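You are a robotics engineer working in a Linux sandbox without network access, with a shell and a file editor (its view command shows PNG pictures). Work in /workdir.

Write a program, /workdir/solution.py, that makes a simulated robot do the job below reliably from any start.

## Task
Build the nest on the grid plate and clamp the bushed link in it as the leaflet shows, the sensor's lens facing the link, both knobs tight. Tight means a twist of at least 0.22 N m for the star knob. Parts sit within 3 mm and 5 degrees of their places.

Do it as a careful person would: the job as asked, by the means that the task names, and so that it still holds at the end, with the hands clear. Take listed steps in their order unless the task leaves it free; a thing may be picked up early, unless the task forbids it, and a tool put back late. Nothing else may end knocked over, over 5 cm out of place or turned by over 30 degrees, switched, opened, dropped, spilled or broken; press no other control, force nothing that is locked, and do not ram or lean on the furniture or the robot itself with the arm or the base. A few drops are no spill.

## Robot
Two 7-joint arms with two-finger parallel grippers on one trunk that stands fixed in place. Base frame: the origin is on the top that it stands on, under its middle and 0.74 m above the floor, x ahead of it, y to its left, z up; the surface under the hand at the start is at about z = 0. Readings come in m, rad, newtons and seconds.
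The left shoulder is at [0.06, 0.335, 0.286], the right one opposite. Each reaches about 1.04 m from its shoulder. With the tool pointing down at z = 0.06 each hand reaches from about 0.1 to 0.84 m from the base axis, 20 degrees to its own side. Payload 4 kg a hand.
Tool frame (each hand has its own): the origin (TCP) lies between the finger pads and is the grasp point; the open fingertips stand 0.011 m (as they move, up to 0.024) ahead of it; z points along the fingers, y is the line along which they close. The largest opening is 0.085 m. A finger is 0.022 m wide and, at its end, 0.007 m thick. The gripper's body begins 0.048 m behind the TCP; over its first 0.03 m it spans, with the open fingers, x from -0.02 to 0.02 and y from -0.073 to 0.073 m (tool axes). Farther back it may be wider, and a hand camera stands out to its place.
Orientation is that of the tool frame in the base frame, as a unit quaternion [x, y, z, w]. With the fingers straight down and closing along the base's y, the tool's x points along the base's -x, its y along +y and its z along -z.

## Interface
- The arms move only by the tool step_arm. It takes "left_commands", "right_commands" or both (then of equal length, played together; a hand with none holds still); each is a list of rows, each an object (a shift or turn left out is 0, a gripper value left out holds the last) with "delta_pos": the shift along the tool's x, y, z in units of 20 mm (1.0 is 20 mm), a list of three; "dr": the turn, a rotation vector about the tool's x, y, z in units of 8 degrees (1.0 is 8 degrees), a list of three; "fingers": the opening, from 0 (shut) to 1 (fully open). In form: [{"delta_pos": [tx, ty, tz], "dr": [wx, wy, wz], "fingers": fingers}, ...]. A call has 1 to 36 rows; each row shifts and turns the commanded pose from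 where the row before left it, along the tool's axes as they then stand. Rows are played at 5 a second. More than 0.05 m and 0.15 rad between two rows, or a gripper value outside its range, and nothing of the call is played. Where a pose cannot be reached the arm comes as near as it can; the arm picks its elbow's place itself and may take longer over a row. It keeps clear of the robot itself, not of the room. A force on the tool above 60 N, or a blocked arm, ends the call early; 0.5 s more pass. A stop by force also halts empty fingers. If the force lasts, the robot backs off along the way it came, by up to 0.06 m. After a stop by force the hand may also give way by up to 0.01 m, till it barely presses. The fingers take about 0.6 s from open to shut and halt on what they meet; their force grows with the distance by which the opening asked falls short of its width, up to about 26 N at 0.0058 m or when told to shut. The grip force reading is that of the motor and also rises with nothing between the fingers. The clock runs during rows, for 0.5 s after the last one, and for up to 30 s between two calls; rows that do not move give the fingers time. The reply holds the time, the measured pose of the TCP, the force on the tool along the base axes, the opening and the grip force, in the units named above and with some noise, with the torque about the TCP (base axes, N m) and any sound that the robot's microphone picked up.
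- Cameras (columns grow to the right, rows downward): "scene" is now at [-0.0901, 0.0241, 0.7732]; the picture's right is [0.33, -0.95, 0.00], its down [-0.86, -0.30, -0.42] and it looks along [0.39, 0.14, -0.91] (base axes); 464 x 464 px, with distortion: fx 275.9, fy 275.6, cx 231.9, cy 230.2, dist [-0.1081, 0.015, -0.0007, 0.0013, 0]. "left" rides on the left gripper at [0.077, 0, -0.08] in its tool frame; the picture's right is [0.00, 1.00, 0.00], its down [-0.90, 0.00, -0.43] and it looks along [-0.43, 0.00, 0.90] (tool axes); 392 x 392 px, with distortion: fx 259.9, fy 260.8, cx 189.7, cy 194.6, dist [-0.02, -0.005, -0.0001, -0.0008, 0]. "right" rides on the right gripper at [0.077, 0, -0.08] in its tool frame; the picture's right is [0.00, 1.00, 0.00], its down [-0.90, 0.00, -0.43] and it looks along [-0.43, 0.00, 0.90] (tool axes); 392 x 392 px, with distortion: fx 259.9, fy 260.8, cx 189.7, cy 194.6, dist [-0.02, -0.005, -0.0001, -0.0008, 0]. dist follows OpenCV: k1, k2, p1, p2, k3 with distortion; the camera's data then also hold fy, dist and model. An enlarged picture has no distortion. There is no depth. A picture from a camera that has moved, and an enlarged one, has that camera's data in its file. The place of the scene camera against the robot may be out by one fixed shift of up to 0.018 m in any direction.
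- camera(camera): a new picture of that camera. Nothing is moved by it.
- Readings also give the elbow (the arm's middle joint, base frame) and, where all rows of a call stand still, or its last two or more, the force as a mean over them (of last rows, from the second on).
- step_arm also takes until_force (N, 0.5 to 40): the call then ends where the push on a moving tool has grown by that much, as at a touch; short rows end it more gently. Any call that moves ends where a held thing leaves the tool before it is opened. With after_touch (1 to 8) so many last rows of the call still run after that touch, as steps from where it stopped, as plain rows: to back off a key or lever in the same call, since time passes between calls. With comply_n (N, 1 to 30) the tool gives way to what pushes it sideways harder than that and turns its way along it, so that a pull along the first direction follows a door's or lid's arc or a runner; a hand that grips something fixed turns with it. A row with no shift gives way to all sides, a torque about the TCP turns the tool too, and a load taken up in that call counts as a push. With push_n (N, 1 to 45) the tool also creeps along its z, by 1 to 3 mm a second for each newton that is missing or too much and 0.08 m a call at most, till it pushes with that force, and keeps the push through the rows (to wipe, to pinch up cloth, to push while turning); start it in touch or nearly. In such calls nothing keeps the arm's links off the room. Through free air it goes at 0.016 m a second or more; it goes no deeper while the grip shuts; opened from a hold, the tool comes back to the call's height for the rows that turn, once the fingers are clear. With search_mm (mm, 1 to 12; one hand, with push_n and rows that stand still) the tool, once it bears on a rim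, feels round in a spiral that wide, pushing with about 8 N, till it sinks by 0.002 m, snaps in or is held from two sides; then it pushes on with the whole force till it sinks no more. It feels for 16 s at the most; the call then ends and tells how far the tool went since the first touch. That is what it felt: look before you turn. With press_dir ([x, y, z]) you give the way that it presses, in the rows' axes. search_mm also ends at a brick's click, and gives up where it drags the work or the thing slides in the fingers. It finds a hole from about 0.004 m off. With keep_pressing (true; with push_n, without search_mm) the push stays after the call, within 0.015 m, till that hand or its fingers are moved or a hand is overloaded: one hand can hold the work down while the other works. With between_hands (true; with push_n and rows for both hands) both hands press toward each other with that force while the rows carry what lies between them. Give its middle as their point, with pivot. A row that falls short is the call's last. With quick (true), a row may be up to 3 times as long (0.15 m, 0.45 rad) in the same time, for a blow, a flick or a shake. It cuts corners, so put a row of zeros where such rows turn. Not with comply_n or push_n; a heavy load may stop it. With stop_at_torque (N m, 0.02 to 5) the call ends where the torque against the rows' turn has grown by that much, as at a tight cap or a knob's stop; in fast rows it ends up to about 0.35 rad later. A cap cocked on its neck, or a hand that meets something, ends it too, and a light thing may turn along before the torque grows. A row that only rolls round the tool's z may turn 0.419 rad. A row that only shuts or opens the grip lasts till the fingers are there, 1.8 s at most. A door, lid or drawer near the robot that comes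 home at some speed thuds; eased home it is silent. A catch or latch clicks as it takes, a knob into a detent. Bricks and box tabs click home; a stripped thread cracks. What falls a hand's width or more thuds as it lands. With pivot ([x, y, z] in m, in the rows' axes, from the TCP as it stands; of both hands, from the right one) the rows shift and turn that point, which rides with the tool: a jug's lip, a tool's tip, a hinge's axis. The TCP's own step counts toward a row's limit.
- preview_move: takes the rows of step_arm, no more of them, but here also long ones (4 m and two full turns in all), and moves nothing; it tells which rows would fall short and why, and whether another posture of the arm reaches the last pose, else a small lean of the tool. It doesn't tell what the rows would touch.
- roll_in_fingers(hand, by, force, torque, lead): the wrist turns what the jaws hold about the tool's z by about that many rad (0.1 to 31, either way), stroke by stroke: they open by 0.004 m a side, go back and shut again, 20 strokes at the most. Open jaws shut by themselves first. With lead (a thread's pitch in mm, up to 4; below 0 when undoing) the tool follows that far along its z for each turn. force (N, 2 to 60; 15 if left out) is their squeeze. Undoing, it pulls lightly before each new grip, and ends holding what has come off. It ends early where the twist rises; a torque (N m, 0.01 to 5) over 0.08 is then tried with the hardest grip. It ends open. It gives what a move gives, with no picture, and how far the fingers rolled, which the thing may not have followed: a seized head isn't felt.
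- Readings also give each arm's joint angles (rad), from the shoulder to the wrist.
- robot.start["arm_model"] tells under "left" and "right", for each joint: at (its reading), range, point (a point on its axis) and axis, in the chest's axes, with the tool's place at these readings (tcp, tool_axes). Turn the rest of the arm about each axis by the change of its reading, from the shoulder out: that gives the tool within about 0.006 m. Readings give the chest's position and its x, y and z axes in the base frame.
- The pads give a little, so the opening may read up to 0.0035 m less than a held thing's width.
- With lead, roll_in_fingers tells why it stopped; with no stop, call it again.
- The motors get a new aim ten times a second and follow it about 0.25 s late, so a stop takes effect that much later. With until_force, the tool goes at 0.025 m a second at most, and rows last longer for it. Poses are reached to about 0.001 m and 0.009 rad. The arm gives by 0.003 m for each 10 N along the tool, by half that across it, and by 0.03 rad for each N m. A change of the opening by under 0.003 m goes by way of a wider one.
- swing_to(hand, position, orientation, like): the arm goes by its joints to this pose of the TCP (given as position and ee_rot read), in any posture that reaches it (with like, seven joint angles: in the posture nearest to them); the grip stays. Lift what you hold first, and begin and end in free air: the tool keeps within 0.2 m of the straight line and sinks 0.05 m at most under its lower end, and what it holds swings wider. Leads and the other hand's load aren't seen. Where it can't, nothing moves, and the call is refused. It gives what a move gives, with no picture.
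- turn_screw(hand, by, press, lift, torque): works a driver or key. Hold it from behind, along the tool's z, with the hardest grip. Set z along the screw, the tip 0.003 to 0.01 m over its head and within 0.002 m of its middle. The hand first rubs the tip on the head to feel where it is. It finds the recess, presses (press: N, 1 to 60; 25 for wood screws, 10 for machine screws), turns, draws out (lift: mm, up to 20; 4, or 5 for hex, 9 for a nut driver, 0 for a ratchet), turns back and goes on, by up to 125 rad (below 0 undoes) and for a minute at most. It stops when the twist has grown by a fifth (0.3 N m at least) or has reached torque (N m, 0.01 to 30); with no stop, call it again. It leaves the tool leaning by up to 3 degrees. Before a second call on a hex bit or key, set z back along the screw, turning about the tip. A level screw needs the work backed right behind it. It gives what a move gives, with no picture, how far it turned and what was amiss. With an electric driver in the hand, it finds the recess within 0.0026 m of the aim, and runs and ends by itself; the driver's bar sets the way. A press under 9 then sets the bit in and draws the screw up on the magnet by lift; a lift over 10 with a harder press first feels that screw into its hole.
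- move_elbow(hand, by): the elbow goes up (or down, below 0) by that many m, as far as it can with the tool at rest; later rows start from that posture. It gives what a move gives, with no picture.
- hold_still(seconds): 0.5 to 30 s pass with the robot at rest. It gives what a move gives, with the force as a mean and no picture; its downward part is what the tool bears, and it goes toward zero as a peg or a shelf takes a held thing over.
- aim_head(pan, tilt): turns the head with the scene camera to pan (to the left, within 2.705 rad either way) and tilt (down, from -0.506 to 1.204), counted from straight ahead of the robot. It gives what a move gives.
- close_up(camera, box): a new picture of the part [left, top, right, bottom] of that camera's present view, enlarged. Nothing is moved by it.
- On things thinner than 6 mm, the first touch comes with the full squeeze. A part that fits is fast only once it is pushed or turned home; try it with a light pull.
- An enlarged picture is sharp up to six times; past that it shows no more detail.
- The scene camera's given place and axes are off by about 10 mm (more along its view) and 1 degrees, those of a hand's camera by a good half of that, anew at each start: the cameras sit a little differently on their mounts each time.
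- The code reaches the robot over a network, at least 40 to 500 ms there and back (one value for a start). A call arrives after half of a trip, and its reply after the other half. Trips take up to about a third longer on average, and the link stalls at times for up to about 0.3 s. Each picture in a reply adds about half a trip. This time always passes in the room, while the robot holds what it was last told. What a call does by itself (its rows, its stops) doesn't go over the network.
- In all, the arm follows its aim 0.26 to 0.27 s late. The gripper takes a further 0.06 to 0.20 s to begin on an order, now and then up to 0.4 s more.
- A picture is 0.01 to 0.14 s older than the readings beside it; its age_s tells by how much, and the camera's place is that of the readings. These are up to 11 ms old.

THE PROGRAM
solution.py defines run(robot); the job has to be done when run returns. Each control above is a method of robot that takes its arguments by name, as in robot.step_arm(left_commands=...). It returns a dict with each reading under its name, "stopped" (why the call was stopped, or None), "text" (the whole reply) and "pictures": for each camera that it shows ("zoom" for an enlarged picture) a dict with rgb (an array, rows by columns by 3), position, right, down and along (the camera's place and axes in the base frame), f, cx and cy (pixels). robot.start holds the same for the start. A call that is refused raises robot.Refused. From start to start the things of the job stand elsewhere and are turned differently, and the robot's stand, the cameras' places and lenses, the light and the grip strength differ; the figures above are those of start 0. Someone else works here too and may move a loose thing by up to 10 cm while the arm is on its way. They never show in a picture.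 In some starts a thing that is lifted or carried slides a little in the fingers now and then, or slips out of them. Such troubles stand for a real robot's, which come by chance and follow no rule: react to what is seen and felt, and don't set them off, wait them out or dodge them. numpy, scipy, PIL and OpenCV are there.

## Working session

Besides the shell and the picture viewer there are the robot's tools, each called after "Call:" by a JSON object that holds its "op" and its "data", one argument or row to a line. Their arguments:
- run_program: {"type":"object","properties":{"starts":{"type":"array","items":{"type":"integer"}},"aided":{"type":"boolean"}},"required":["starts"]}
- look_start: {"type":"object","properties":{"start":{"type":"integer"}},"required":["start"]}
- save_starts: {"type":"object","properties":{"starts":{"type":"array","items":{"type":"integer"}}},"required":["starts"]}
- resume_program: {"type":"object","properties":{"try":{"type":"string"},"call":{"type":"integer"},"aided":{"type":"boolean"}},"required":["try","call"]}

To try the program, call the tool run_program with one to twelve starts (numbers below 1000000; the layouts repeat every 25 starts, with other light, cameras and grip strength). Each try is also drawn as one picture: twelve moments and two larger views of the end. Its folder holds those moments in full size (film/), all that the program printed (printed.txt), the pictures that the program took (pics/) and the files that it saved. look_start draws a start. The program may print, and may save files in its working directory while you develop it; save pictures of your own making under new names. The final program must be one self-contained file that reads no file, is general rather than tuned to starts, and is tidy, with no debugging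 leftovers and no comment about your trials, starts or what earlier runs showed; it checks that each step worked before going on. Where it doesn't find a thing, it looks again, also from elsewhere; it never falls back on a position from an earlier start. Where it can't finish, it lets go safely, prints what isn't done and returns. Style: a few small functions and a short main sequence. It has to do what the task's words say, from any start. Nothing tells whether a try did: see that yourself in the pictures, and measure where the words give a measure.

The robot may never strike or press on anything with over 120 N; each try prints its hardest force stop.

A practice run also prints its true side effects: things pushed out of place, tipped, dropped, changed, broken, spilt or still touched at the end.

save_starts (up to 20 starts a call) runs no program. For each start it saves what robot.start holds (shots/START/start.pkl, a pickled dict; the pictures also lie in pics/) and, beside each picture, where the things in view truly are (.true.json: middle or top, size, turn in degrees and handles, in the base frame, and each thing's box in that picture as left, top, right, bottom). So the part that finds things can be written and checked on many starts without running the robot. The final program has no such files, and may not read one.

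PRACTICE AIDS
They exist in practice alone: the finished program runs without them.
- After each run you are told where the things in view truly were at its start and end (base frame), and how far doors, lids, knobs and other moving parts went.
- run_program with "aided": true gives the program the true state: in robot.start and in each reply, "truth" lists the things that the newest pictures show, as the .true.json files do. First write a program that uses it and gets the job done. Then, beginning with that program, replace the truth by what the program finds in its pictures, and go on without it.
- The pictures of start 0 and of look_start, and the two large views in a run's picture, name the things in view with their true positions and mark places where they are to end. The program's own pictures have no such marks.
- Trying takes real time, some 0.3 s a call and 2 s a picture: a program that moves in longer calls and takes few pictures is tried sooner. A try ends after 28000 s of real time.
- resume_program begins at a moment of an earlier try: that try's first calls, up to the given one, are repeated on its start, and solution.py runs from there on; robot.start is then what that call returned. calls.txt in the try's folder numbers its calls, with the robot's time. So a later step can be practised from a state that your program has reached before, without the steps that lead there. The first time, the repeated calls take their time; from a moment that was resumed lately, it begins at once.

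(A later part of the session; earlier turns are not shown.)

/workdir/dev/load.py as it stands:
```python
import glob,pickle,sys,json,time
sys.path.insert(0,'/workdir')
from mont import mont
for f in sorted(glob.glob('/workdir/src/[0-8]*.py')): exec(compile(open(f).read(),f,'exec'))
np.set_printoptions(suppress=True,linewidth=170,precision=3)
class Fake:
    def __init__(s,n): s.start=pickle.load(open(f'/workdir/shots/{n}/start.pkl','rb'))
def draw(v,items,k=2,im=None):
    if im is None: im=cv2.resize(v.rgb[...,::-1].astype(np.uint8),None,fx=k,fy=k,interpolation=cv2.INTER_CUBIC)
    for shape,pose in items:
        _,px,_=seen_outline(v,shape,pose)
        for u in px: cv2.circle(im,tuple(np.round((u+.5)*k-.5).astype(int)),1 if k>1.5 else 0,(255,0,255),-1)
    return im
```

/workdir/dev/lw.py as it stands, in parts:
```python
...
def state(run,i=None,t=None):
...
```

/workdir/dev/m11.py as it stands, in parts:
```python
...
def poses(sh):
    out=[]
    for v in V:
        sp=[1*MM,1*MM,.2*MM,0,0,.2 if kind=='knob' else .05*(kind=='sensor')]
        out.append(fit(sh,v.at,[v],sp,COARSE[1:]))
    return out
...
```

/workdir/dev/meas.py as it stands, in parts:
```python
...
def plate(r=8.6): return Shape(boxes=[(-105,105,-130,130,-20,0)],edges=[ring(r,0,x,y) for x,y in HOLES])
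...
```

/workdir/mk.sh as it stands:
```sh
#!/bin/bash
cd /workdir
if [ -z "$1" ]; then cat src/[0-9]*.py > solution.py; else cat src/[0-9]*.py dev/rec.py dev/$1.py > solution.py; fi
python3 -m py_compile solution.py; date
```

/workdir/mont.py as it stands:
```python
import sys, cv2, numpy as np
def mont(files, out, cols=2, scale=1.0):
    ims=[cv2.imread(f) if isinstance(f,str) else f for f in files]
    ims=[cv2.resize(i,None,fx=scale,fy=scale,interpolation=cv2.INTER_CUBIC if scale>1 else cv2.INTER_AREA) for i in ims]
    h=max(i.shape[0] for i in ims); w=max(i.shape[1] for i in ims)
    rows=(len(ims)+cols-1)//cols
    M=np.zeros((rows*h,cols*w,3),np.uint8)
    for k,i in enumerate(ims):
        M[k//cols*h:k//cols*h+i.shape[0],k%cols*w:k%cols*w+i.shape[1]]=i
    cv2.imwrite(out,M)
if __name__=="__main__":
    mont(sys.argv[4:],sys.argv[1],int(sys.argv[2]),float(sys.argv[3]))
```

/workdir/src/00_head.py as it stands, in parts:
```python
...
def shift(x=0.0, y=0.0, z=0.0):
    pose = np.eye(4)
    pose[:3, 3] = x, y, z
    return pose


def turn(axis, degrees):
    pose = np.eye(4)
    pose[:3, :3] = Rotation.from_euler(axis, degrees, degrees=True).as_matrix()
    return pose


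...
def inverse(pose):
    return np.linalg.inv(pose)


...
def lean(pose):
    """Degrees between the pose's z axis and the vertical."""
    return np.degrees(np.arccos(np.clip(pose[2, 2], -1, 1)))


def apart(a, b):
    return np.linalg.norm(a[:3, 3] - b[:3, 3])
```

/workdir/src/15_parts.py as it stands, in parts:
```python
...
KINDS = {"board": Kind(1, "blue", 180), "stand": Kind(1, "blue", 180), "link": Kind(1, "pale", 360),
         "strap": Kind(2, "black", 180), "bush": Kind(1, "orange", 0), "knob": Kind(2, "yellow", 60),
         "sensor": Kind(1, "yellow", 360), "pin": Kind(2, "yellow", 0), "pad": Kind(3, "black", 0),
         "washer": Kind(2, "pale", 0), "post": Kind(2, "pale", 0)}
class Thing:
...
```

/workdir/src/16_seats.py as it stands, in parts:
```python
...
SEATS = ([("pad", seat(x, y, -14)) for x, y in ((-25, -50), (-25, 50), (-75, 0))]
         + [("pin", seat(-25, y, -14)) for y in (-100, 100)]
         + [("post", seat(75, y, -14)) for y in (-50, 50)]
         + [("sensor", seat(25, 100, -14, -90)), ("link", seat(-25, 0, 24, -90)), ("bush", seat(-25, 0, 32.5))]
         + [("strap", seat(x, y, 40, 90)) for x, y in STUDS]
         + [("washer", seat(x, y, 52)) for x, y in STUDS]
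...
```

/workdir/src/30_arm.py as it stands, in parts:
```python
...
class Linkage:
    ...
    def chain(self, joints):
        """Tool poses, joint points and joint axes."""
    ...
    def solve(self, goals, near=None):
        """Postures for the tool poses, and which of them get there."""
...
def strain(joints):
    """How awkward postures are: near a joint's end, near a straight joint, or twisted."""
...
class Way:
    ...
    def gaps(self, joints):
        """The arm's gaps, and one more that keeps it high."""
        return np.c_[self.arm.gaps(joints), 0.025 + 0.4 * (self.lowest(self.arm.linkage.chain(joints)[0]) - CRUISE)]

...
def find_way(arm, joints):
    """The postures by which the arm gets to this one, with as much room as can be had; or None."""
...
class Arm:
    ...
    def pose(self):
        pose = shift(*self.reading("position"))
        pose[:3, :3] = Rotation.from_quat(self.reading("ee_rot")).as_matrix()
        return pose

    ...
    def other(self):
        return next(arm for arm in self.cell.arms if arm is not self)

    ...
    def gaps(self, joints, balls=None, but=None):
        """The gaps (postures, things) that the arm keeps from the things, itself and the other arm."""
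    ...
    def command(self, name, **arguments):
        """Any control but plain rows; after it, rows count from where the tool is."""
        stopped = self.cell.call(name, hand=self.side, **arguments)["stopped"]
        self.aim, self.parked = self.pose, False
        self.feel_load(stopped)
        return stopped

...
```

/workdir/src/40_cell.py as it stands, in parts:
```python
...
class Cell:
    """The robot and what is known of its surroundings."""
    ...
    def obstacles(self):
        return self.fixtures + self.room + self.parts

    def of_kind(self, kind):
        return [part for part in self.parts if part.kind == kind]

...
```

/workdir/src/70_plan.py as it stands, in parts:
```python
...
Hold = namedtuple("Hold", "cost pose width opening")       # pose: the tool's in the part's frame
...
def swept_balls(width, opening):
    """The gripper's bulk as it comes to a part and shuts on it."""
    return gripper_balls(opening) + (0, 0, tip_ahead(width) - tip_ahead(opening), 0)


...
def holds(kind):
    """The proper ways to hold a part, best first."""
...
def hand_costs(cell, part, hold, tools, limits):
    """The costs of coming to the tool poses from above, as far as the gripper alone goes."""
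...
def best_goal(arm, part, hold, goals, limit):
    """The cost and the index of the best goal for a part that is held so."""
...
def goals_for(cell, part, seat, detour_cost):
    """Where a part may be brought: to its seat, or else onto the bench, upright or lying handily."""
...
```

View /workdir/runs/012_start10/film.png

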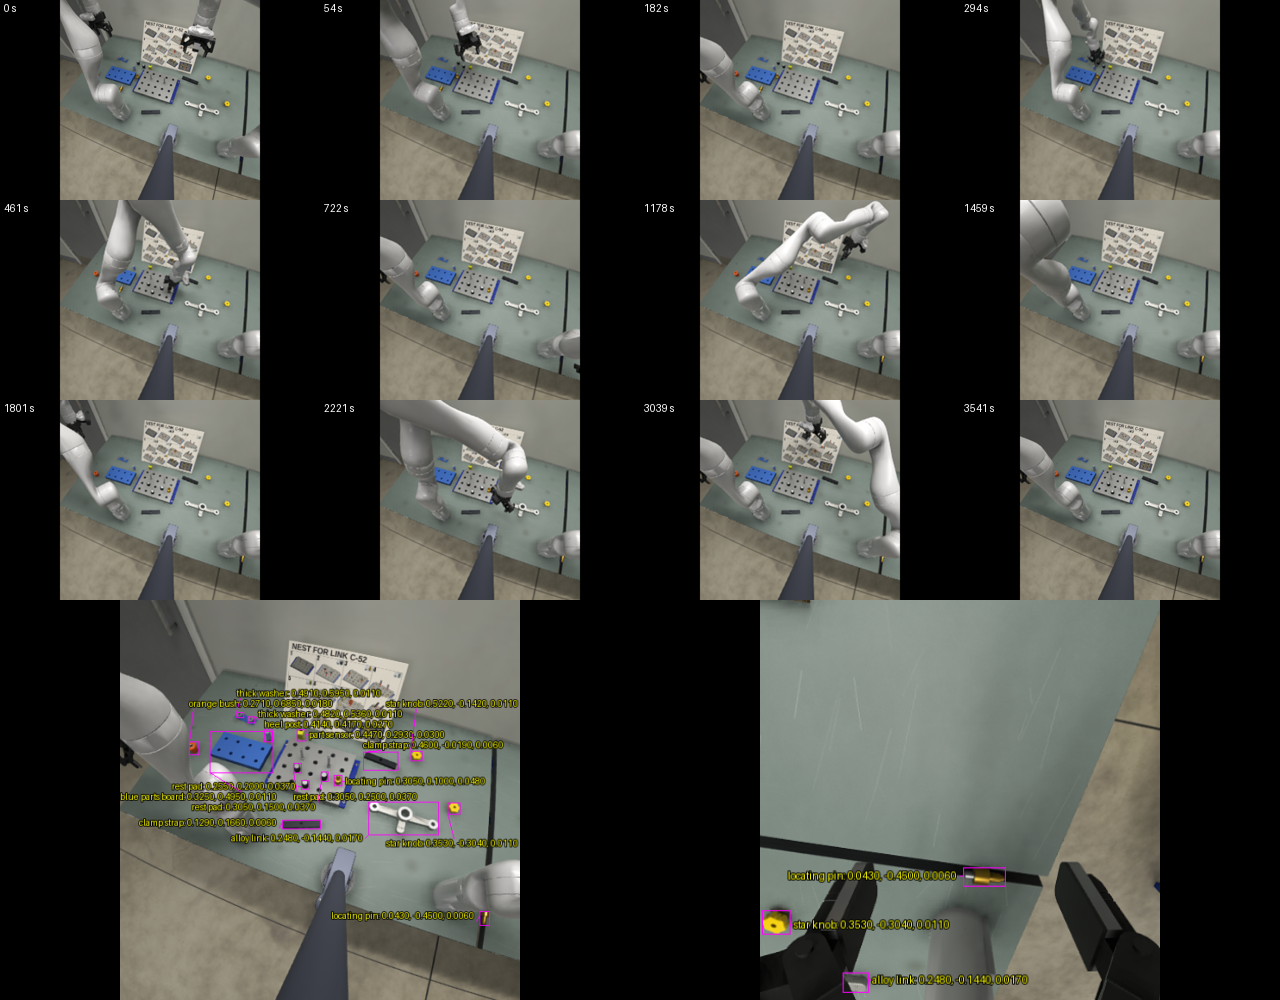

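```bash
cd /workdir && cat > dev/t21.py <<'E'
exec(open('/workdir/dev/load.py').read()); exec(open('/workdir/dev/lw.py').read())
cell,d,i=state('012_start10',i=80); arm=cell.arms[1]; print(d['log'][i]['tag'],arm.joints,arm.other.joints,arm.load.kind,arm.linkage.low,arm.linkage.high)
part=arm.load; arm.hold=Hold(3.3,inverse(arm.grip),.0238,.0338)
seat=cell.plate.pose@SEATS[4][1]
for goals in (goals_for(cell,part,seat,12),goals_for(cell,part,None,0)):
    c,ix=best_goal(arm,part,arm.hold,goals,goals.costs.max()+50); T=goals.poses[ix]; print(c,ix,goals.seats,T[:3,3],lean(T))
    g=shift(z=.025)@T@inverse(arm.grip); j=arm.linkage.solve(g)[0][0]; print('goal',g[:3,3],180-lean(g),j)
    s=find_way(arm,j)
    for a,b in zip(s,s[1:]):
        n=int(np.abs(a-b)[:6].max())+1; P=np.linspace(a,b,n+1)
        for p,q in zip(P,P[1:]):
            X=arm.linkage.chain(np.linspace(p,q,30))[0][:,:3,3]
            print(q,X[-1],'sink %.3f'%(min(X[0,2],X[-1,2])-X[:,2].min()),'tube %.3f'%np.linalg.norm(X-np.linspace(X[0],X[-1],30),axis=1).max(),'gap',arm.gaps(np.linspace(p,q,30)).min(0)[[0,1,2,3,4,-2,-1]])
cell,d,i=state('012_start13',t=1346); print([ (p.kind,p.placed) for p in cell.parts][-4:])
cell,d,i=state('012_start13',t=1365); print(d['log'][i]['tag'])
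part=[p for p in cell.of_kind('knob') if not p.placed][0]; seat=cell.plate.pose@SEATS[-1][1]; print(part.middle,seat[:3,3])
for a in cell.arms:
    a.other.rest=a.other.joints
    hold=holds('knob')[0]; print(hold.cost,lean(hold.pose))
    tools=np.array([seat@turn('z',s)@hold.pose for s in range(0,360,30)]); J,ok=a.linkage.solve(tools)
    print(a.side,ok*1,strain(J).round(1),hand_costs(cell,part,hold,tools,99).round(1)); G=a.gaps(J,swept_balls(.035,.045)[swept_balls(.035,.045)[:,3]>.024],part); print(G.min(1),[([t.kind for t in cell.obstacles() if t is not part]+['self','other'])[k] for k in G.argmin(1)]); print(J[3])
    tools=np.array([part.pose@turn('z',s)@hold.pose for s in range(0,360,30)]); J,ok=a.linkage.solve(tools)
    print(' pick',ok*1,strain(J).round(1),hand_costs(cell,part,hold,tools,99).round(1)); G=a.gaps(J,swept_balls(.035,.045)[swept_balls(.035,.045)[:,3]>.024],part); print(G.min(1),[([t.kind for t in cell.obstacles() if t is not part]+['self','other'])[k] for k in G.argmin(1)]); print(a.other.rest)
E
OMP_NUM_THREADS=1 python3 dev/t21.py
```

```text
see_grip [ 1.311  1.196 -0.087  0.567  0.003  1.133  1.88 ] [-1.384  0.101  0.014  2.051 -0.002  1.     0.003] pin [-2.994 -2.139 -2.994  0.095 -2.994 -1.982 -2.994] [2.994 2.139 2.994 2.471 2.994 1.982 2.994]
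29.29489261781741 221 24 [ 0.481 -0.235  0.012] 89.9537815183086
goal [ 0.482 -0.262  0.058] 15.000387335015887 [ 0.089  0.766 -0.024  1.637 -0.068  0.991 -1.822]
[ 0.874  0.73  -0.247  1.103 -0.714  1.06   0.201] [0.237 0.345 0.323] sink 0.000 tube 0.011 gap [0.045 0.045 0.045 0.027 0.045 0.317 0.015]
[ 0.438  0.264 -0.407  1.64  -1.43   0.987 -1.478] [0.256 0.232 0.538] sink 0.000 tube 0.016 gap [0.045 0.045 0.045 0.045 0.045 0.241 0.108]
[ 0.263  0.515 -0.216  1.638 -0.749  0.989 -1.65 ] [0.436 0.055 0.253] sink 0.000 tube 0.028 gap [0.045 0.045 0.045 0.045 0.045 0.241 0.181]
[ 0.089  0.766 -0.024  1.637 -0.068  0.991 -1.822] [ 0.482 -0.262  0.058] sink 0.000 tube 0.026 gap [0.025 0.045 0.045 0.045 0.045 0.241 0.397]
5.2948926178174105 197 0 [ 0.481 -0.235  0.012] 89.9537815183086
goal [ 0.482 -0.262  0.058] 15.000387335015887 [ 0.089  0.766 -0.024  1.637 -0.068  0.991 -1.822]
[ 1.188  0.354 -0.039  0.999  0.359  0.875  2.128] [0.377 0.294 0.573] sink 0.000 tube 0.049 gap [0.045 0.045 0.045 0.027 0.045 0.329 0.016]
[ 1.064 -0.488  0.01   1.431  0.716  0.617  2.376] [ 0.332 -0.092  0.88 ] sink 0.000 tube 0.048 gap [0.045 0.045 0.045 0.045 0.045 0.273 0.127]
[ 0.577  0.139 -0.007  1.534  0.324  0.804  0.277] [ 0.568 -0.078  0.438] sink 0.000 tube 0.062 gap [0.045 0.045 0.045 0.045 0.045 0.258 0.366]
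[ 0.089  0.766 -0.024  1.637 -0.068  0.991 -1.822] [ 0.482 -0.262  0.058] sink 0.000 tube 0.051 gap [0.025 0.045 0.045 0.045 0.045 0.242 0.445]
[('knob', False), ('link', True), ('knob', True), ('strap', True)]
see_grip
[ 0.149 -0.099  0.011] [0.216 0.138 0.09 ]
0.0 180.0
left [0 1 1 1 1 1 1 1 1 1 1 1] [5.8 2.1 0.6 0.6 0.6 0.6 0.6 0.6 0.6 0.6 0.9 3.2] [0.1 0.1 0.1 0.1 0.1 0.1 0.1 0.1 0.1 0.1 0.1 0.1]
[ 0.045  0.045  0.034  0.009 -0.003  0.009  0.033  0.045  0.045  0.045  0.042  0.045] ['slab', 'slab', 'other', 'other', 'other', 'other', 'other', 'slab', 'slab', 'slab', 'other', 'slab']
[ 0.88   0.193 -0.004  2.39   0.001  0.559  1.472]
 pick [1 1 1 1 1 1 1 1 1 1 0 1] [0.  0.  0.  0.  0.  0.  0.  0.  0.3 2.6 5.4 1.6] [0.1 0.1 0.1 0.1 0.1 0.1 0.1 0.1 0.1 0.1 0.1 0.2]
[-0.115 -0.115 -0.115 -0.115 -0.115 -0.115 -0.115 -0.115 -0.115 -0.115 -0.115 -0.115] ['other', 'other', 'other', 'other', 'other', 'other', 'other', 'other', 'other', 'other', 'other', 'other']
[ 1.187  0.417 -0.052  2.279  0.072  0.621  0.04 ]
0.0 180.0
right [1 1 1 1 0 1 1 1 1 1 1 1] [0.  0.  0.3 2.4 5.6 1.7 0.1 0.  0.  0.  0.  0. ] [0.1 0.1 0.1 0.1 0.1 0.1 0.1 0.1 0.1 0.1 0.1 0.1]
[0.045 0.045 0.045 0.045 0.045 0.045 0.045 0.045 0.045 0.045 0.045 0.045] ['slab', 'slab', 'slab', 'slab', 'slab', 'slab', 'slab', 'slab', 'slab', 'slab', 'slab', 'slab']
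[ 1.247  0.625  0.002  1.613 -0.001  0.903  2.681]
 pick [0 0 0 0 0 0 0 0 0 0 0 0] [ 5.3  5.7  8.2 10.2  6.7  5.3  5.3  5.3  5.3  5.3  5.3  5.3] [0.1 0.1 0.1 0.1 0.1 0.1 0.1 0.1 0.1 0.1 0.1 0.2]
[0.021 0.045 0.045 0.045 0.045 0.045 0.045 0.045 0.045 0.045 0.022 0.003] ['mast', 'slab', 'slab', 'slab', 'slab', 'slab', 'leaflet', 'slab', 'slab', 'slab', 'mast', 'mast']
[-1.475  0.103 -0.087  2.049  0.014  0.998 -0.016]
```

```bash
cd /workdir && cat > dev/x9.py <<'E'

def run(robot):
    out=[]
    for pan,tilt in ((0,.1),(-.9,.2),(.9,.2),(-2.2,.6),(2.2,.6)):
        robot.aim_head(pan=pan,tilt=tilt); out.append(robot.camera(camera='scene')['pictures']['scene']['rgb'][...,::-1])
    cv2.imwrite('up.png',np.hstack(out))
E
./mk.sh x9
```

```text
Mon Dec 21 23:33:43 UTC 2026
```

Call:
{"op": "run_program", "data": {
  "starts": [0,4,9,10,13,16],
  "aided": true
}}

```text
start 0: the program ran to its end; ended at 16 s after 10 calls; force stops 0; side effects: none; picture: runs/013_start0/film.png
truly, at the start (base frame, m): rest pad middle [0.247, 0.39, 0.019], turned 144.0 degrees; part sensor middle [0.612, 0.585, 0.03], turned -53.0 degrees; locating pin middle [0.561, 0.433, 0.03], turned 92.0 degrees; heel post middle [0.355, 0.356, 0.027], turned -50.0 degrees; heel post middle [0.482, 0.148, 0.027], turned 15.0 degrees; alloy link middle [0.185, -0.186, 0.017], turned -103.0 degrees; orange bush middle [0.325, 0.672, 0.018], turned -85.0 degrees; clamp strap middle [0.541, -0.169, 0.006], turned 42.0 degrees; thick washer middle [0.484, 0.515, 0.011], turned -107.0 degrees; clamp strap middle [0.315, -0.244, 0.006], turned 13.0 degrees; thick washer middle [0.467, 0.457, 0.011], turned -107.0 degrees; star knob middle [0.183, 0.156, 0.011], turned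 83.0 degrees; star knob middle [0.416, -0.264, 0.011], turned -97.0 degrees; leaflet middle [0.619, 0.175, 0.133], turned -93.0 degrees; washer stand middle [0.476, 0.486, 0.006], turned -107.0 degrees; blue parts board middle [0.325, 0.495, 0.011], turned -90.0 degrees
truly, at the end (base frame, m): rest pad middle [0.247, 0.39, 0.019], turned 144.0 degrees; part sensor middle [0.612, 0.585, 0.03], turned -53.0 degrees; locating pin middle [0.153, 0.639, 0.03], turned 25.0 degrees; locating pin middle [0.561, 0.433, 0.03], turned 92.0 degrees; heel post middle [0.355, 0.356, 0.027], turned -50.0 degrees; heel post middle [0.482, 0.148, 0.027], turned 15.0 degrees; orange bush middle [0.325, 0.672, 0.018], turned -85.0 degrees; clamp strap middle [0.541, -0.169, 0.006], turned 42.0 degrees; thick washer middle [0.484, 0.515, 0.011], turned -107.0 degrees; clamp strap middle [0.315, -0.244, 0.006], turned 13.0 degrees; thick washer middle [0.467, 0.457, 0.011], turned -107.0 degrees; leaflet middle [0.619, 0.175, 0.133], turned -93.0 degrees; washer stand middle [0.476, 0.486, 0.006], turned -107.0 degrees; blue parts board middle [0.325, 0.495, 0.011], turned -90.0 degrees

start 4: the program ran to its end; ended at 13 s after 10 calls; force stops 0; side effects: none; picture: runs/013_start4/film.png
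truly, at the start (base frame, m): rest pad middle [0.56, 0.511, 0.019], turned -23.0 degrees; rest pad middle [0.404, 0.377, 0.019], turned -53.0 degrees; part sensor middle [0.388, 0.645, 0.03], turned 52.0 degrees; locating pin middle [0.463, 0.673, 0.03], turned 48.0 degrees; heel post middle [0.42, 0.272, 0.027], turned -62.0 degrees; heel post middle [0.198, 0.665, 0.027], turned -158.0 degrees; alloy link middle [0.112, -0.027, 0.017], turned -87.0 degrees; orange bush middle [0.057, 0.574, 0.018], turned 30.0 degrees; clamp strap middle [0.332, -0.101, 0.006], turned 145.0 degrees; thick washer middle [0.386, 0.532, 0.011], turned -73.0 degrees; clamp strap middle [0.394, -0.259, 0.006], turned 163.0 degrees; thick washer middle [0.404, 0.475, 0.011], turned -73.0 degrees; star knob middle [0.243, -0.203, 0.011], turned -163.0 degrees; star knob middle [0.505, -0.114, 0.011], turned -14.0 degrees; leaflet middle [0.57, 0.174, 0.133], turned -90.0 degrees; blue parts board middle [0.275, 0.495, 0.011], turned -90.0 degrees
truly, at the end (base frame, m): rest pad middle [0.56, 0.511, 0.019], turned -23.0 degrees; rest pad middle [0.404, 0.377, 0.019], turned -53.0 degrees; part sensor middle [0.388, 0.645, 0.03], turned 52.0 degrees; locating pin middle [0.094, 0.474, 0.03], turned -47.0 degrees; locating pin middle [0.463, 0.673, 0.03], turned 48.0 degrees; heel post middle [0.42, 0.272, 0.027], turned -62.0 degrees; heel post middle [0.198, 0.665, 0.027], turned -158.0 degrees; orange bush middle [0.057, 0.574, 0.018], turned 30.0 degrees; clamp strap middle [0.332, -0.101, 0.006], turned 145.0 degrees; thick washer middle [0.386, 0.532, 0.011], turned -73.0 degrees; clamp strap middle [0.394, -0.259, 0.006], turned 163.0 degrees; thick washer middle [0.404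, 0.475, 0.011], turned -73.0 degrees; star knob middle [0.243, -0.203, 0.011], turned -163.0 degrees; star knob middle [0.505, -0.114, 0.011], turned -14.0 degrees; leaflet middle [0.57, 0.174, 0.133], turned -90.0 degrees; blue parts board middle [0.275, 0.495, 0.011], turned -90.0 degrees

start 9: the program ran to its end; ended at 17 s after 10 calls; force stops 0; side effects: none; picture: runs/013_start9/film.png
truly, at the start (base frame, m): rest pad middle [0.361, 0.661, 0.019], turned 34.0 degrees; rest pad middle [0.182, 0.394, 0.019], turned 67.0 degrees; rest pad middle [0.225, 0.495, 0.019], turned -125.0 degrees; part sensor middle [0.448, 0.418, 0.03], turned 74.0 degrees; locating pin middle [0.245, 0.655, 0.03], turned 6.0 degrees; locating pin middle [0.583, 0.575, 0.03], turned 84.0 degrees; heel post middle [0.214, 0.298, 0.027], turned -137.0 degrees; heel post middle [0.161, 0.298, 0.027], turned -178.0 degrees; alloy link middle [0.249, -0.191, 0.017], turned -112.0 degrees; orange bush middle [0.457, 0.355, 0.018], turned -80.0 degrees; clamp strap middle [0.378, -0.06, 0.006], turned -14.0 degrees; thick washer middle [0.431, 0.543, 0.011], turned -77.0 degrees; clamp strap middle [0.536, -0.094, 0.006], turned -105.0 degrees; thick washer middle [0.444, 0.485, 0.011], turned -77.0 degrees; star knob middle [0.253, -0.028, 0.011], turned 71.0 degrees; star knob middle [0.459, 0.185, 0.011], turned -13.0 degrees
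truly, at the end (base frame, m): rest pad middle [0.361, 0.661, 0.019], turned 34.0 degrees; rest pad middle [0.225, 0.495, 0.019], turned -125.0 degrees; part sensor middle [0.448, 0.418, 0.03], turned 74.0 degrees; locating pin middle [0.245, 0.655, 0.03], turned 6.0 degrees; locating pin middle [0.583, 0.575, 0.03], turned 84.0 degrees; alloy link middle [0.249, -0.191, 0.017], turned -112.0 degrees; orange bush middle [0.457, 0.355, 0.018], turned -80.0 degrees; clamp strap middle [0.378, -0.06, 0.006], turned -14.0 degrees; thick washer middle [0.431, 0.543, 0.011], turned -77.0 degrees; clamp strap middle [0.536, -0.094, 0.006], turned -105.0 degrees; thick washer middle [0.444, 0.485, 0.011], turned -77.0 degrees; star knob middle [0.253, -0.028, 0.011], turned 71.0 degrees; star knob middle [0.459, 0.185, 0.011], turned -13.0 degrees; leaflet middle [0.598, 0.18, 0.133], turned -90.0 degrees; washer stand middle [0.438, 0.514, 0.006], turned -77.0 degrees; blue parts board middle [0.325, 0.495, 0.011], turned -90.0 degrees

start 10: the program ran to its end; ended at 14 s after 10 calls; force stops 0; side effects: none; picture: runs/013_start10/film.png
truly, at the start (base frame, m): rest pad middle [0.456, 0.354, 0.019], turned 21.0 degrees; rest pad middle [0.474, 0.41, 0.019], turned 131.0 degrees; part sensor middle [0.447, 0.293, 0.03], turned 95.0 degrees; locating pin middle [0.216, 0.434, 0.012], turned -86.0 degrees; locating pin middle [0.347, 0.356, 0.03], turned -10.0 degrees; heel post middle [0.414, 0.417, 0.027], turned 112.0 degrees; alloy link middle [0.248, -0.144, 0.017], turned -89.0 degrees; orange bush middle [0.271, 0.685, 0.018], turned -132.0 degrees; clamp strap middle [0.129, 0.166, 0.006], turned 21.0 degrees; thick washer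 middle [0.491, 0.595, 0.011], turned -99.0 degrees; clamp strap middle [0.46, -0.019, 0.006], turned 174.0 degrees; thick washer middle [0.482, 0.536, 0.011], turned -99.0 degrees; star knob middle [0.522, -0.142, 0.011], turned -49.0 degrees; star knob middle [0.353, -0.304, 0.011], turned -53.0 degrees; washer stand middle [0.486, 0.566, 0.006], turned -99.0 degrees; blue parts board middle [0.325, 0.495, 0.011], turned -90.0 degrees
truly, at the end (base frame, m): rest pad middle [0.456, 0.354, 0.019], turned 21.0 degrees; rest pad middle [0.474, 0.41, 0.019], turned 131.0 degrees; part sensor middle [0.447, 0.293, 0.03], turned 95.0 degrees; locating pin middle [0.347, 0.356, 0.03], turned -10.0 degrees; heel post middle [0.414, 0.417, 0.027], turned 112.0 degrees; alloy link middle [0.248, -0.144, 0.017], turned -89.0 degrees; orange bush middle [0.271, 0.685, 0.018], turned -132.0 degrees; thick washer middle [0.491, 0.595, 0.011], turned -99.0 degrees; clamp strap middle [0.46, -0.019, 0.006], turned 174.0 degrees; thick washer middle [0.482, 0.536, 0.011], turned -99.0 degrees; star knob middle [0.522, -0.142, 0.011], turned -49.0 degrees; star knob middle [0.353, -0.304, 0.011], turned -53.0 degrees; washer stand middle [0.486, 0.566, 0.006], turned -99.0 degrees; blue parts board middle [0.325, 0.495, 0.011], turned -90.0 degrees; leaflet middle [0.614, 0.2, 0.133], turned -90.0 degrees

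start 13: the program ran to its end; ended at 14 s after 10 calls; force stops 0; side effects: none; picture: runs/013_start13/film.png
truly, at the start (base frame, m): rest pad middle [0.588, 0.527, 0.019], turned -39.0 degrees; rest pad middle [0.617, 0.463, 0.019], turned -131.0 degrees; rest pad middle [0.443, 0.213, 0.019], turned 101.0 degrees; part sensor middle [0.423, 0.154, 0.03], turned 177.0 degrees; locating pin middle [0.481, 0.258, 0.03], turned -143.0 degrees; locating pin middle [0.423, 0.282, 0.03], turned -8.0 degrees; heel post middle [0.303, 0.48, 0.027], turned 149.0 degrees; heel post middle [0.348, 0.532, 0.027], turned -52.0 degrees; alloy link middle [-0.116, 0.105, 0.017], turned 37.0 degrees; orange bush middle [0.271, 0.41, 0.018], turned 40.0 degrees; clamp strap middle [0.097, -0.037, 0.006], turned -34.0 degrees; thick washer middle [0.641, 0.325, 0.011], turned -163.0 degrees; clamp strap middle [0.171, -0.134, 0.006], turned 31.0 degrees; thick washer middle [0.584, 0.308, 0.011], turned -163.0 degrees; star knob middle [-0.021, -0.108, 0.011], turned -48.0 degrees; star knob middle [0.251, -0.197, 0.011], turned -35.0 degrees
truly, at the end (base frame, m): rest pad middle [0.588, 0.527, 0.019], turned -39.0 degrees; rest pad middle [0.443, 0.213, 0.019], turned 101.0 degrees; part sensor middle [0.423, 0.154, 0.03], turned 177.0 degrees; locating pin middle [0.481, 0.258, 0.03], turned -143.0 degrees; locating pin middle [0.423, 0.282, 0.03], turned -8.0 degrees; heel post middle [0.303, 0.48, 0.027], turned 149.0 degrees; heel post middle [0.348, 0.532, 0.027], turned -52.0 degrees; orange bush middle [0.271, 0.41, 0.018], turned 40.0 degrees; thick washer middle [0.641, 0.325, 0.011], turned -163.0 degrees; thick washer middle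 [0.584, 0.308, 0.011], turned -163.0 degrees; star knob middle [0.251, -0.197, 0.011], turned -35.0 degrees; leaflet middle [0.464, 0.013, 0.133], turned -136.0 degrees; blue parts board middle [0.438, 0.403, 0.011], turned -135.0 degrees

start 16: the program ran to its end; ended at 16 s after 10 calls; force stops 0; side effects: none; picture: runs/013_start16/film.png
truly, at the start (base frame, m): rest pad middle [0.434, 0.336, 0.019], turned 137.0 degrees; rest pad middle [0.152, 0.289, 0.019], turned -130.0 degrees; part sensor middle [0.085, 0.227, 0.03], turned 147.0 degrees; locating pin middle [0.53, 0.663, 0.03], turned 122.0 degrees; heel post middle [0.408, 0.457, 0.027], turned 55.0 degrees; alloy link middle [0.172, -0.088, 0.017], turned -110.0 degrees; orange bush middle [0.595, 0.569, 0.018], turned 76.0 degrees; clamp strap middle [0.311, -0.04, 0.006], turned -25.0 degrees; thick washer middle [0.405, 0.608, 0.011], turned -113.0 degrees; clamp strap middle [0.5, -0.023, 0.006], turned -112.0 degrees; thick washer middle [0.381, 0.553, 0.011], turned -113.0 degrees; star knob middle [0.428, -0.21, 0.011], turned 94.0 degrees; star knob middle [0.533, -0.146, 0.011], turned 134.0 degrees; leaflet middle [0.575, 0.289, 0.133], turned -90.0 degrees; washer stand middle [0.393, 0.58, 0.006], turned -113.0 degrees; blue parts board middle [0.275, 0.545, 0.011], turned -90.0 degrees
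truly, at the end (base frame, m): rest pad middle [0.434, 0.336, 0.019], turned 137.0 degrees; locating pin middle [0.53, 0.663, 0.03], turned 122.0 degrees; heel post middle [0.408, 0.457, 0.027], turned 55.0 degrees; heel post middle [0.215, 0.707, 0.027], turned 97.0 degrees; alloy link middle [0.172, -0.088, 0.017], turned -110.0 degrees; orange bush middle [0.595, 0.569, 0.018], turned 76.0 degrees; clamp strap middle [0.311, -0.04, 0.006], turned -25.0 degrees; thick washer middle [0.405, 0.608, 0.011], turned -113.0 degrees; clamp strap middle [0.5, -0.023, 0.006], turned -112.0 degrees; thick washer middle [0.381, 0.553, 0.011], turned -113.0 degrees; star knob middle [0.428, -0.21, 0.011], turned 94.0 degrees; star knob middle [0.533, -0.146, 0.011], turned 134.0 degrees; leaflet middle [0.575, 0.289, 0.133], turned -90.0 degrees; washer stand middle [0.393, 0.58, 0.006], turned -113.0 degrees; blue parts board middle [0.275, 0.545, 0.011], turned -90.0 degrees
```

```bash
cd /workdir && python3 mont.py v/a.png 1 0.55 runs/013_start*/up.png
```

```text
(no output)
```

View /workdir/v/a.png

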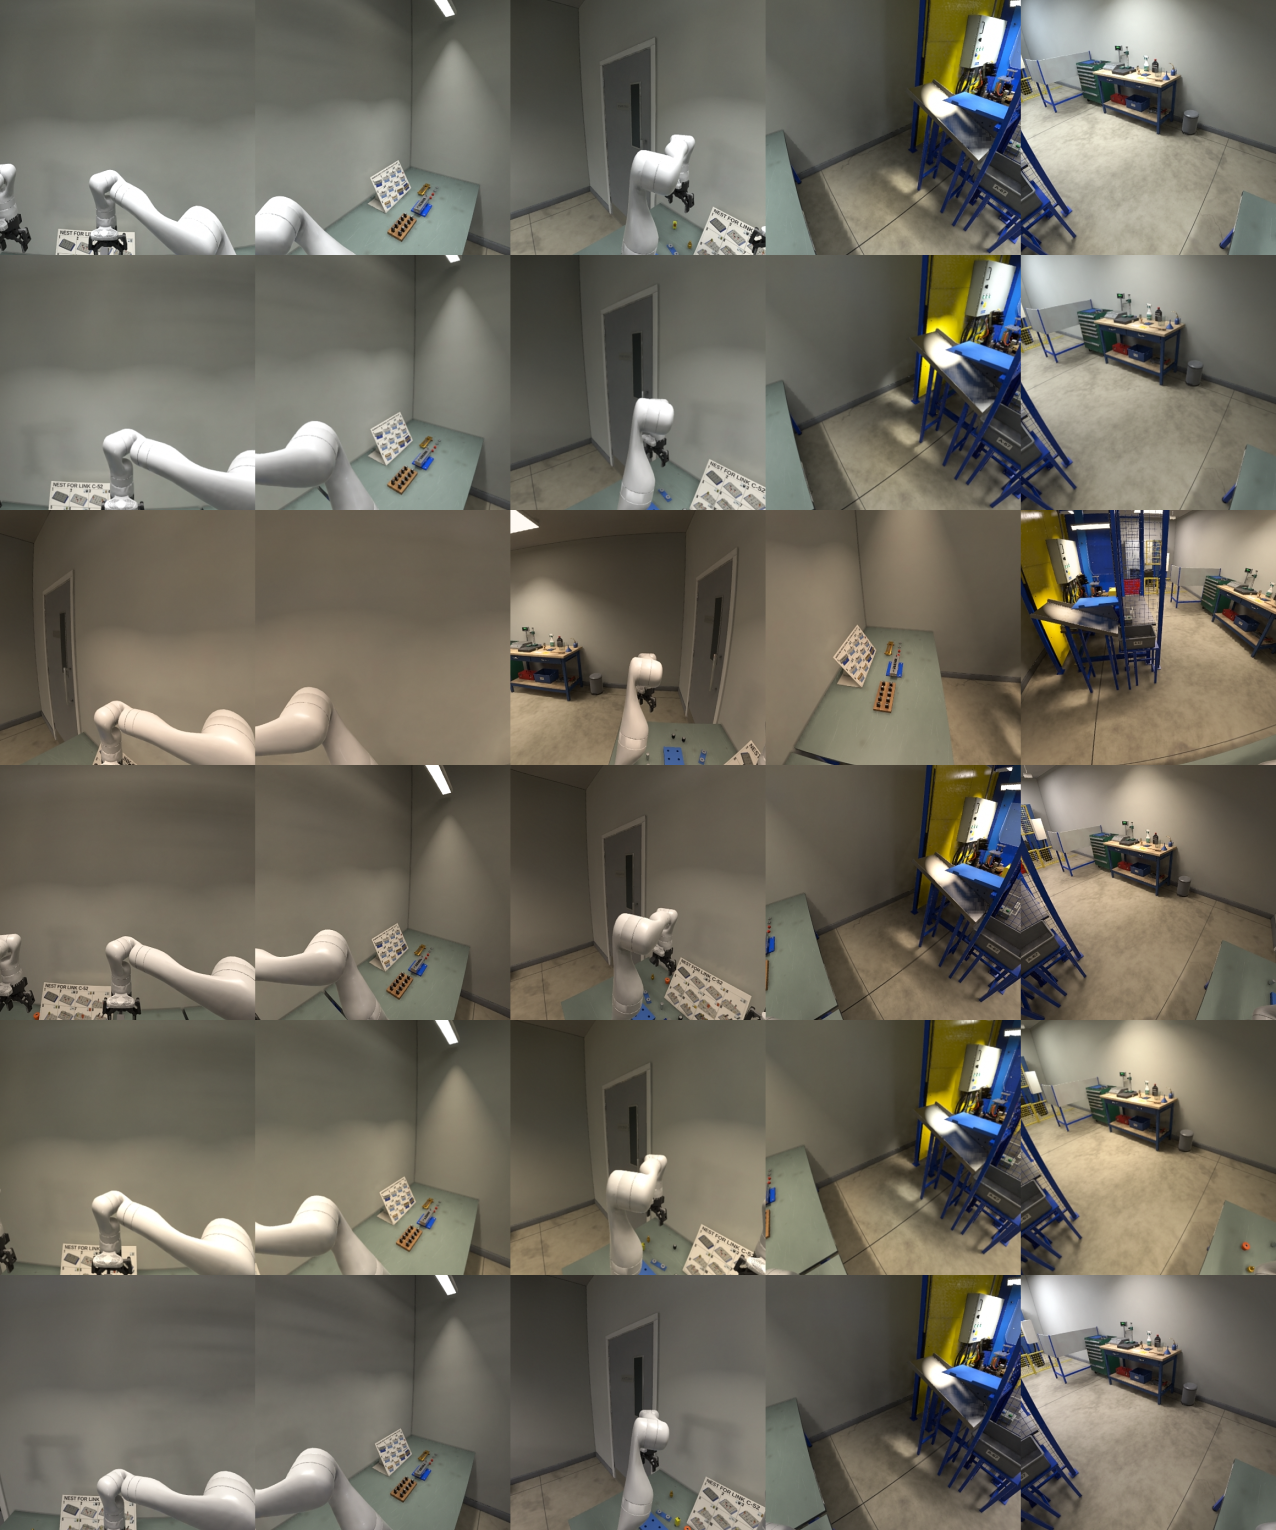

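```bash
cd /workdir && cat > dev/res.py <<'E'

class Proxy:
    def __init__(s,robot,start): s._r=robot; s.start=start
    def __getattr__(s,n): return getattr(s._r,n)
def resumed(robot,run,i=None,t=None,fresh=False):
    d=_pk.load(open(f'/workdir/runs/{run}/log.pkl','rb'))
    cell=Cell(Proxy(robot,d['start']))
    if i is None: i=max(k for k,e in enumerate(d['log']) if e['t']<=t)
    e=d['log'][i]; cell.readings.update({k:v for k,v in robot.start.items() if k!='arm_model'}); th=[]
    for k,p,pl,u in e['things'][5:]:
        x=Thing(k,p,u); x.placed=pl; th.append(x)
    cell.room=[x for x in th if x.kind not in KINDS]; cell.plate=cell.room[0]; cell.parts=[x for x in th if x.kind in KINDS]
    cell.mount=d['scene']; white={e['cam']:e['white'] for e in d['log']}; cell.white=white['scene']
    for a in cell.arms:
        a.mount=d['mounts'][a.side]; a.white=white[a.side]; a.rest=a.joints; a.aim=a.pose
        if a.side in e['grips'] and not fresh:
            k,a.grip=e['grips'][a.side]; a.load=min(cell.of_kind(k),key=lambda p:(p.placed,apart(p.pose,a.pose)))
            a.hold=Hold(0,inverse(a.grip),a.opening,a.opening+.01)
    return cell
E
cat dev/x6.py dev/res.py > dev/x9.py; cat >> dev/x9.py <<'E'
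def run(robot):
    cell=resumed(robot,'012_start10',i=80); arm=cell.arms[1]; home=arm.joints; H=arm.pose
    goal=arm.linkage.chain(np.array([[0.089,0.766,-0.024,1.637,-0.068,0.991,-1.822]]))[0][0]
    def step(q):
        T=arm.linkage.chain(q[None])[0][0]; a=arm.joints
        try:
            arm.command("swing_to", position=T[:3, 3].tolist(), like=q.tolist(),orientation=Rotation.from_matrix(T[:3, :3]).as_quat().tolist()); ok=True
        except Trouble as t: ok=False
        P=np.linspace(a,q,30); X=arm.linkage.chain(P)[0][:,:3,3]; G=arm.gaps(P).min(0)
        (dbg if ok and np.abs(arm.joints-q).max()<.15 else print)(ok,a,q,'dq %.2f'%np.abs(arm.joints-q).max(),X[0],X[-1],'sink %.3f'%(min(X[0,2],X[-1,2])-X[:,2].min()),'tube %.3f'%np.linalg.norm(X-np.linspace(X[0],X[-1],30),axis=1).max(),G[[0,1,2,3,4,-2,-1]])
        return ok
    for k in range(14):
        j=np.array([0.089,0.766,-0.024,1.637,-0.068,0.991,-1.822]) if k%2==0 else home
        s=find_way(arm,j)
        if s is None: print('no way'); continue
        for b in s[1:]:
            n=int(np.abs(arm.joints-b)[:6].max())+1
            for q in np.linspace(arm.joints,b,n+1)[1:]:
                if not step(q):
                    for p in np.linspace(arm.joints,q,5)[1:]:
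                        print('  sub',step(p))
    print('t',cell.readings['t'])
E
./mk.sh x9
```

```text
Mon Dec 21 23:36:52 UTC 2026
```

Call:
{"op": "resume_program", "data": {
  "try": "012_start10",
  "call": 182
}}

```text
start 10: the program ran to its end; ended at 786 s after 65 calls; force stops 0; side effects: locator is still touched; picture: runs/014_start10/film.png
truly, at the start (base frame, m): rest pad middle [0.456, 0.354, 0.019], turned 21.0 degrees; rest pad middle [0.474, 0.41, 0.019], turned 131.0 degrees; part sensor middle [0.447, 0.293, 0.03], turned 95.0 degrees; locating pin middle [0.216, 0.434, 0.012], turned -86.0 degrees; locating pin middle [0.347, 0.356, 0.03], turned -10.0 degrees; heel post middle [0.414, 0.417, 0.027], turned 112.0 degrees; alloy link middle [0.248, -0.144, 0.017], turned -89.0 degrees; orange bush middle [0.271, 0.685, 0.018], turned -132.0 degrees; clamp strap middle [0.129, 0.166, 0.006], turned 21.0 degrees; thick washer middle [0.491, 0.595, 0.011], turned -99.0 degrees; clamp strap middle [0.46, -0.019, 0.006], turned 174.0 degrees; thick washer middle [0.482, 0.536, 0.011], turned -99.0 degrees; star knob middle [0.522, -0.142, 0.011], turned -49.0 degrees; star knob middle [0.353, -0.304, 0.011], turned -53.0 degrees; washer stand middle [0.486, 0.566, 0.006], turned -99.0 degrees; blue parts board middle [0.325, 0.495, 0.011], turned -90.0 degrees
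truly, at the end (base frame, m): rest pad middle [0.255, 0.2, 0.037], turned -30.0 degrees; rest pad middle [0.305, 0.25, 0.037], turned -24.0 degrees; rest pad middle [0.305, 0.15, 0.037], turned 56.0 degrees; part sensor middle [0.447, 0.293, 0.03], turned 95.0 degrees; locating pin middle [0.215, 0.433, 0.061], turned -86.0 degrees; locating pin middle [0.305, 0.1, 0.048], turned -159.0 degrees; heel post middle [0.414, 0.417, 0.027], turned 112.0 degrees; heel post middle [0.159, 0.538, 0.027], turned 178.0 degrees; alloy link middle [0.248, -0.144, 0.017], turned -89.0 degrees; orange bush middle [0.271, 0.685, 0.018], turned -132.0 degrees; clamp strap middle [0.129, 0.166, 0.006], turned 21.0 degrees; thick washer middle [0.491, 0.595, 0.011], turned -99.0 degrees; thick washer middle [0.482, 0.536, 0.011], turned -99.0 degrees; star knob middle [0.522, -0.142, 0.011], turned -49.0 degrees; blue parts board middle [0.325, 0.495, 0.011], turned -90.0 degrees; washer stand middle [0.486, 0.566, 0.006], turned -99.0 degrees
False [ 1.312  1.185 -0.079  0.592 -0.005  1.114  1.887] [ 0.875  0.723 -0.243  1.116 -0.721  1.042  0.206] dq 1.68 [0.218 0.428 0.082] [0.239 0.346 0.323] sink 0.000 tube 0.011 [0.045 0.045 0.045 0.026 0.045 0.315 0.014]
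  sub True
  sub True
  sub True
  sub True
False [ 0.518 -0.197 -0.597  1.19  -0.349  0.176  2.967] [ 0.089  0.766 -0.024  1.637 -0.068  0.991 -1.822] dq 4.79 [0.188 0.144 0.97 ] [ 0.482 -0.262  0.058] sink 0.000 tube 0.288 [0.025 0.045 0.045 0.045 0.045 0.242 0.207]
  sub True
  sub True
  sub True
  sub True
False [ 0.29   0.613 -0.307  0.976 -0.492  1.265 -0.326] [ 0.507  0.459 -0.55   0.302 -0.931  1.567  1.17 ] dq 1.50 [0.544 0.107 0.402] [0.221 0.162 0.842] sink 0.000 tube 0.072 [0.045 0.045 0.045 0.045 0.045 0.331 0.255]
  sub True
  sub True
  sub True
  sub True
False [ 0.693  0.737 -0.824  0.911 -0.367  1.148 -0.15 ] [ 1.297  1.181 -0.061  0.591 -0.016  1.126  1.808] dq 1.96 [0.178 0.341 0.467] [0.235 0.422 0.084] sink 0.000 tube 0.033 [0.045 0.045 0.045 0.038 0.045 0.337 0.024]
  sub True
  sub True
  sub True
  sub True
t 785.6
```

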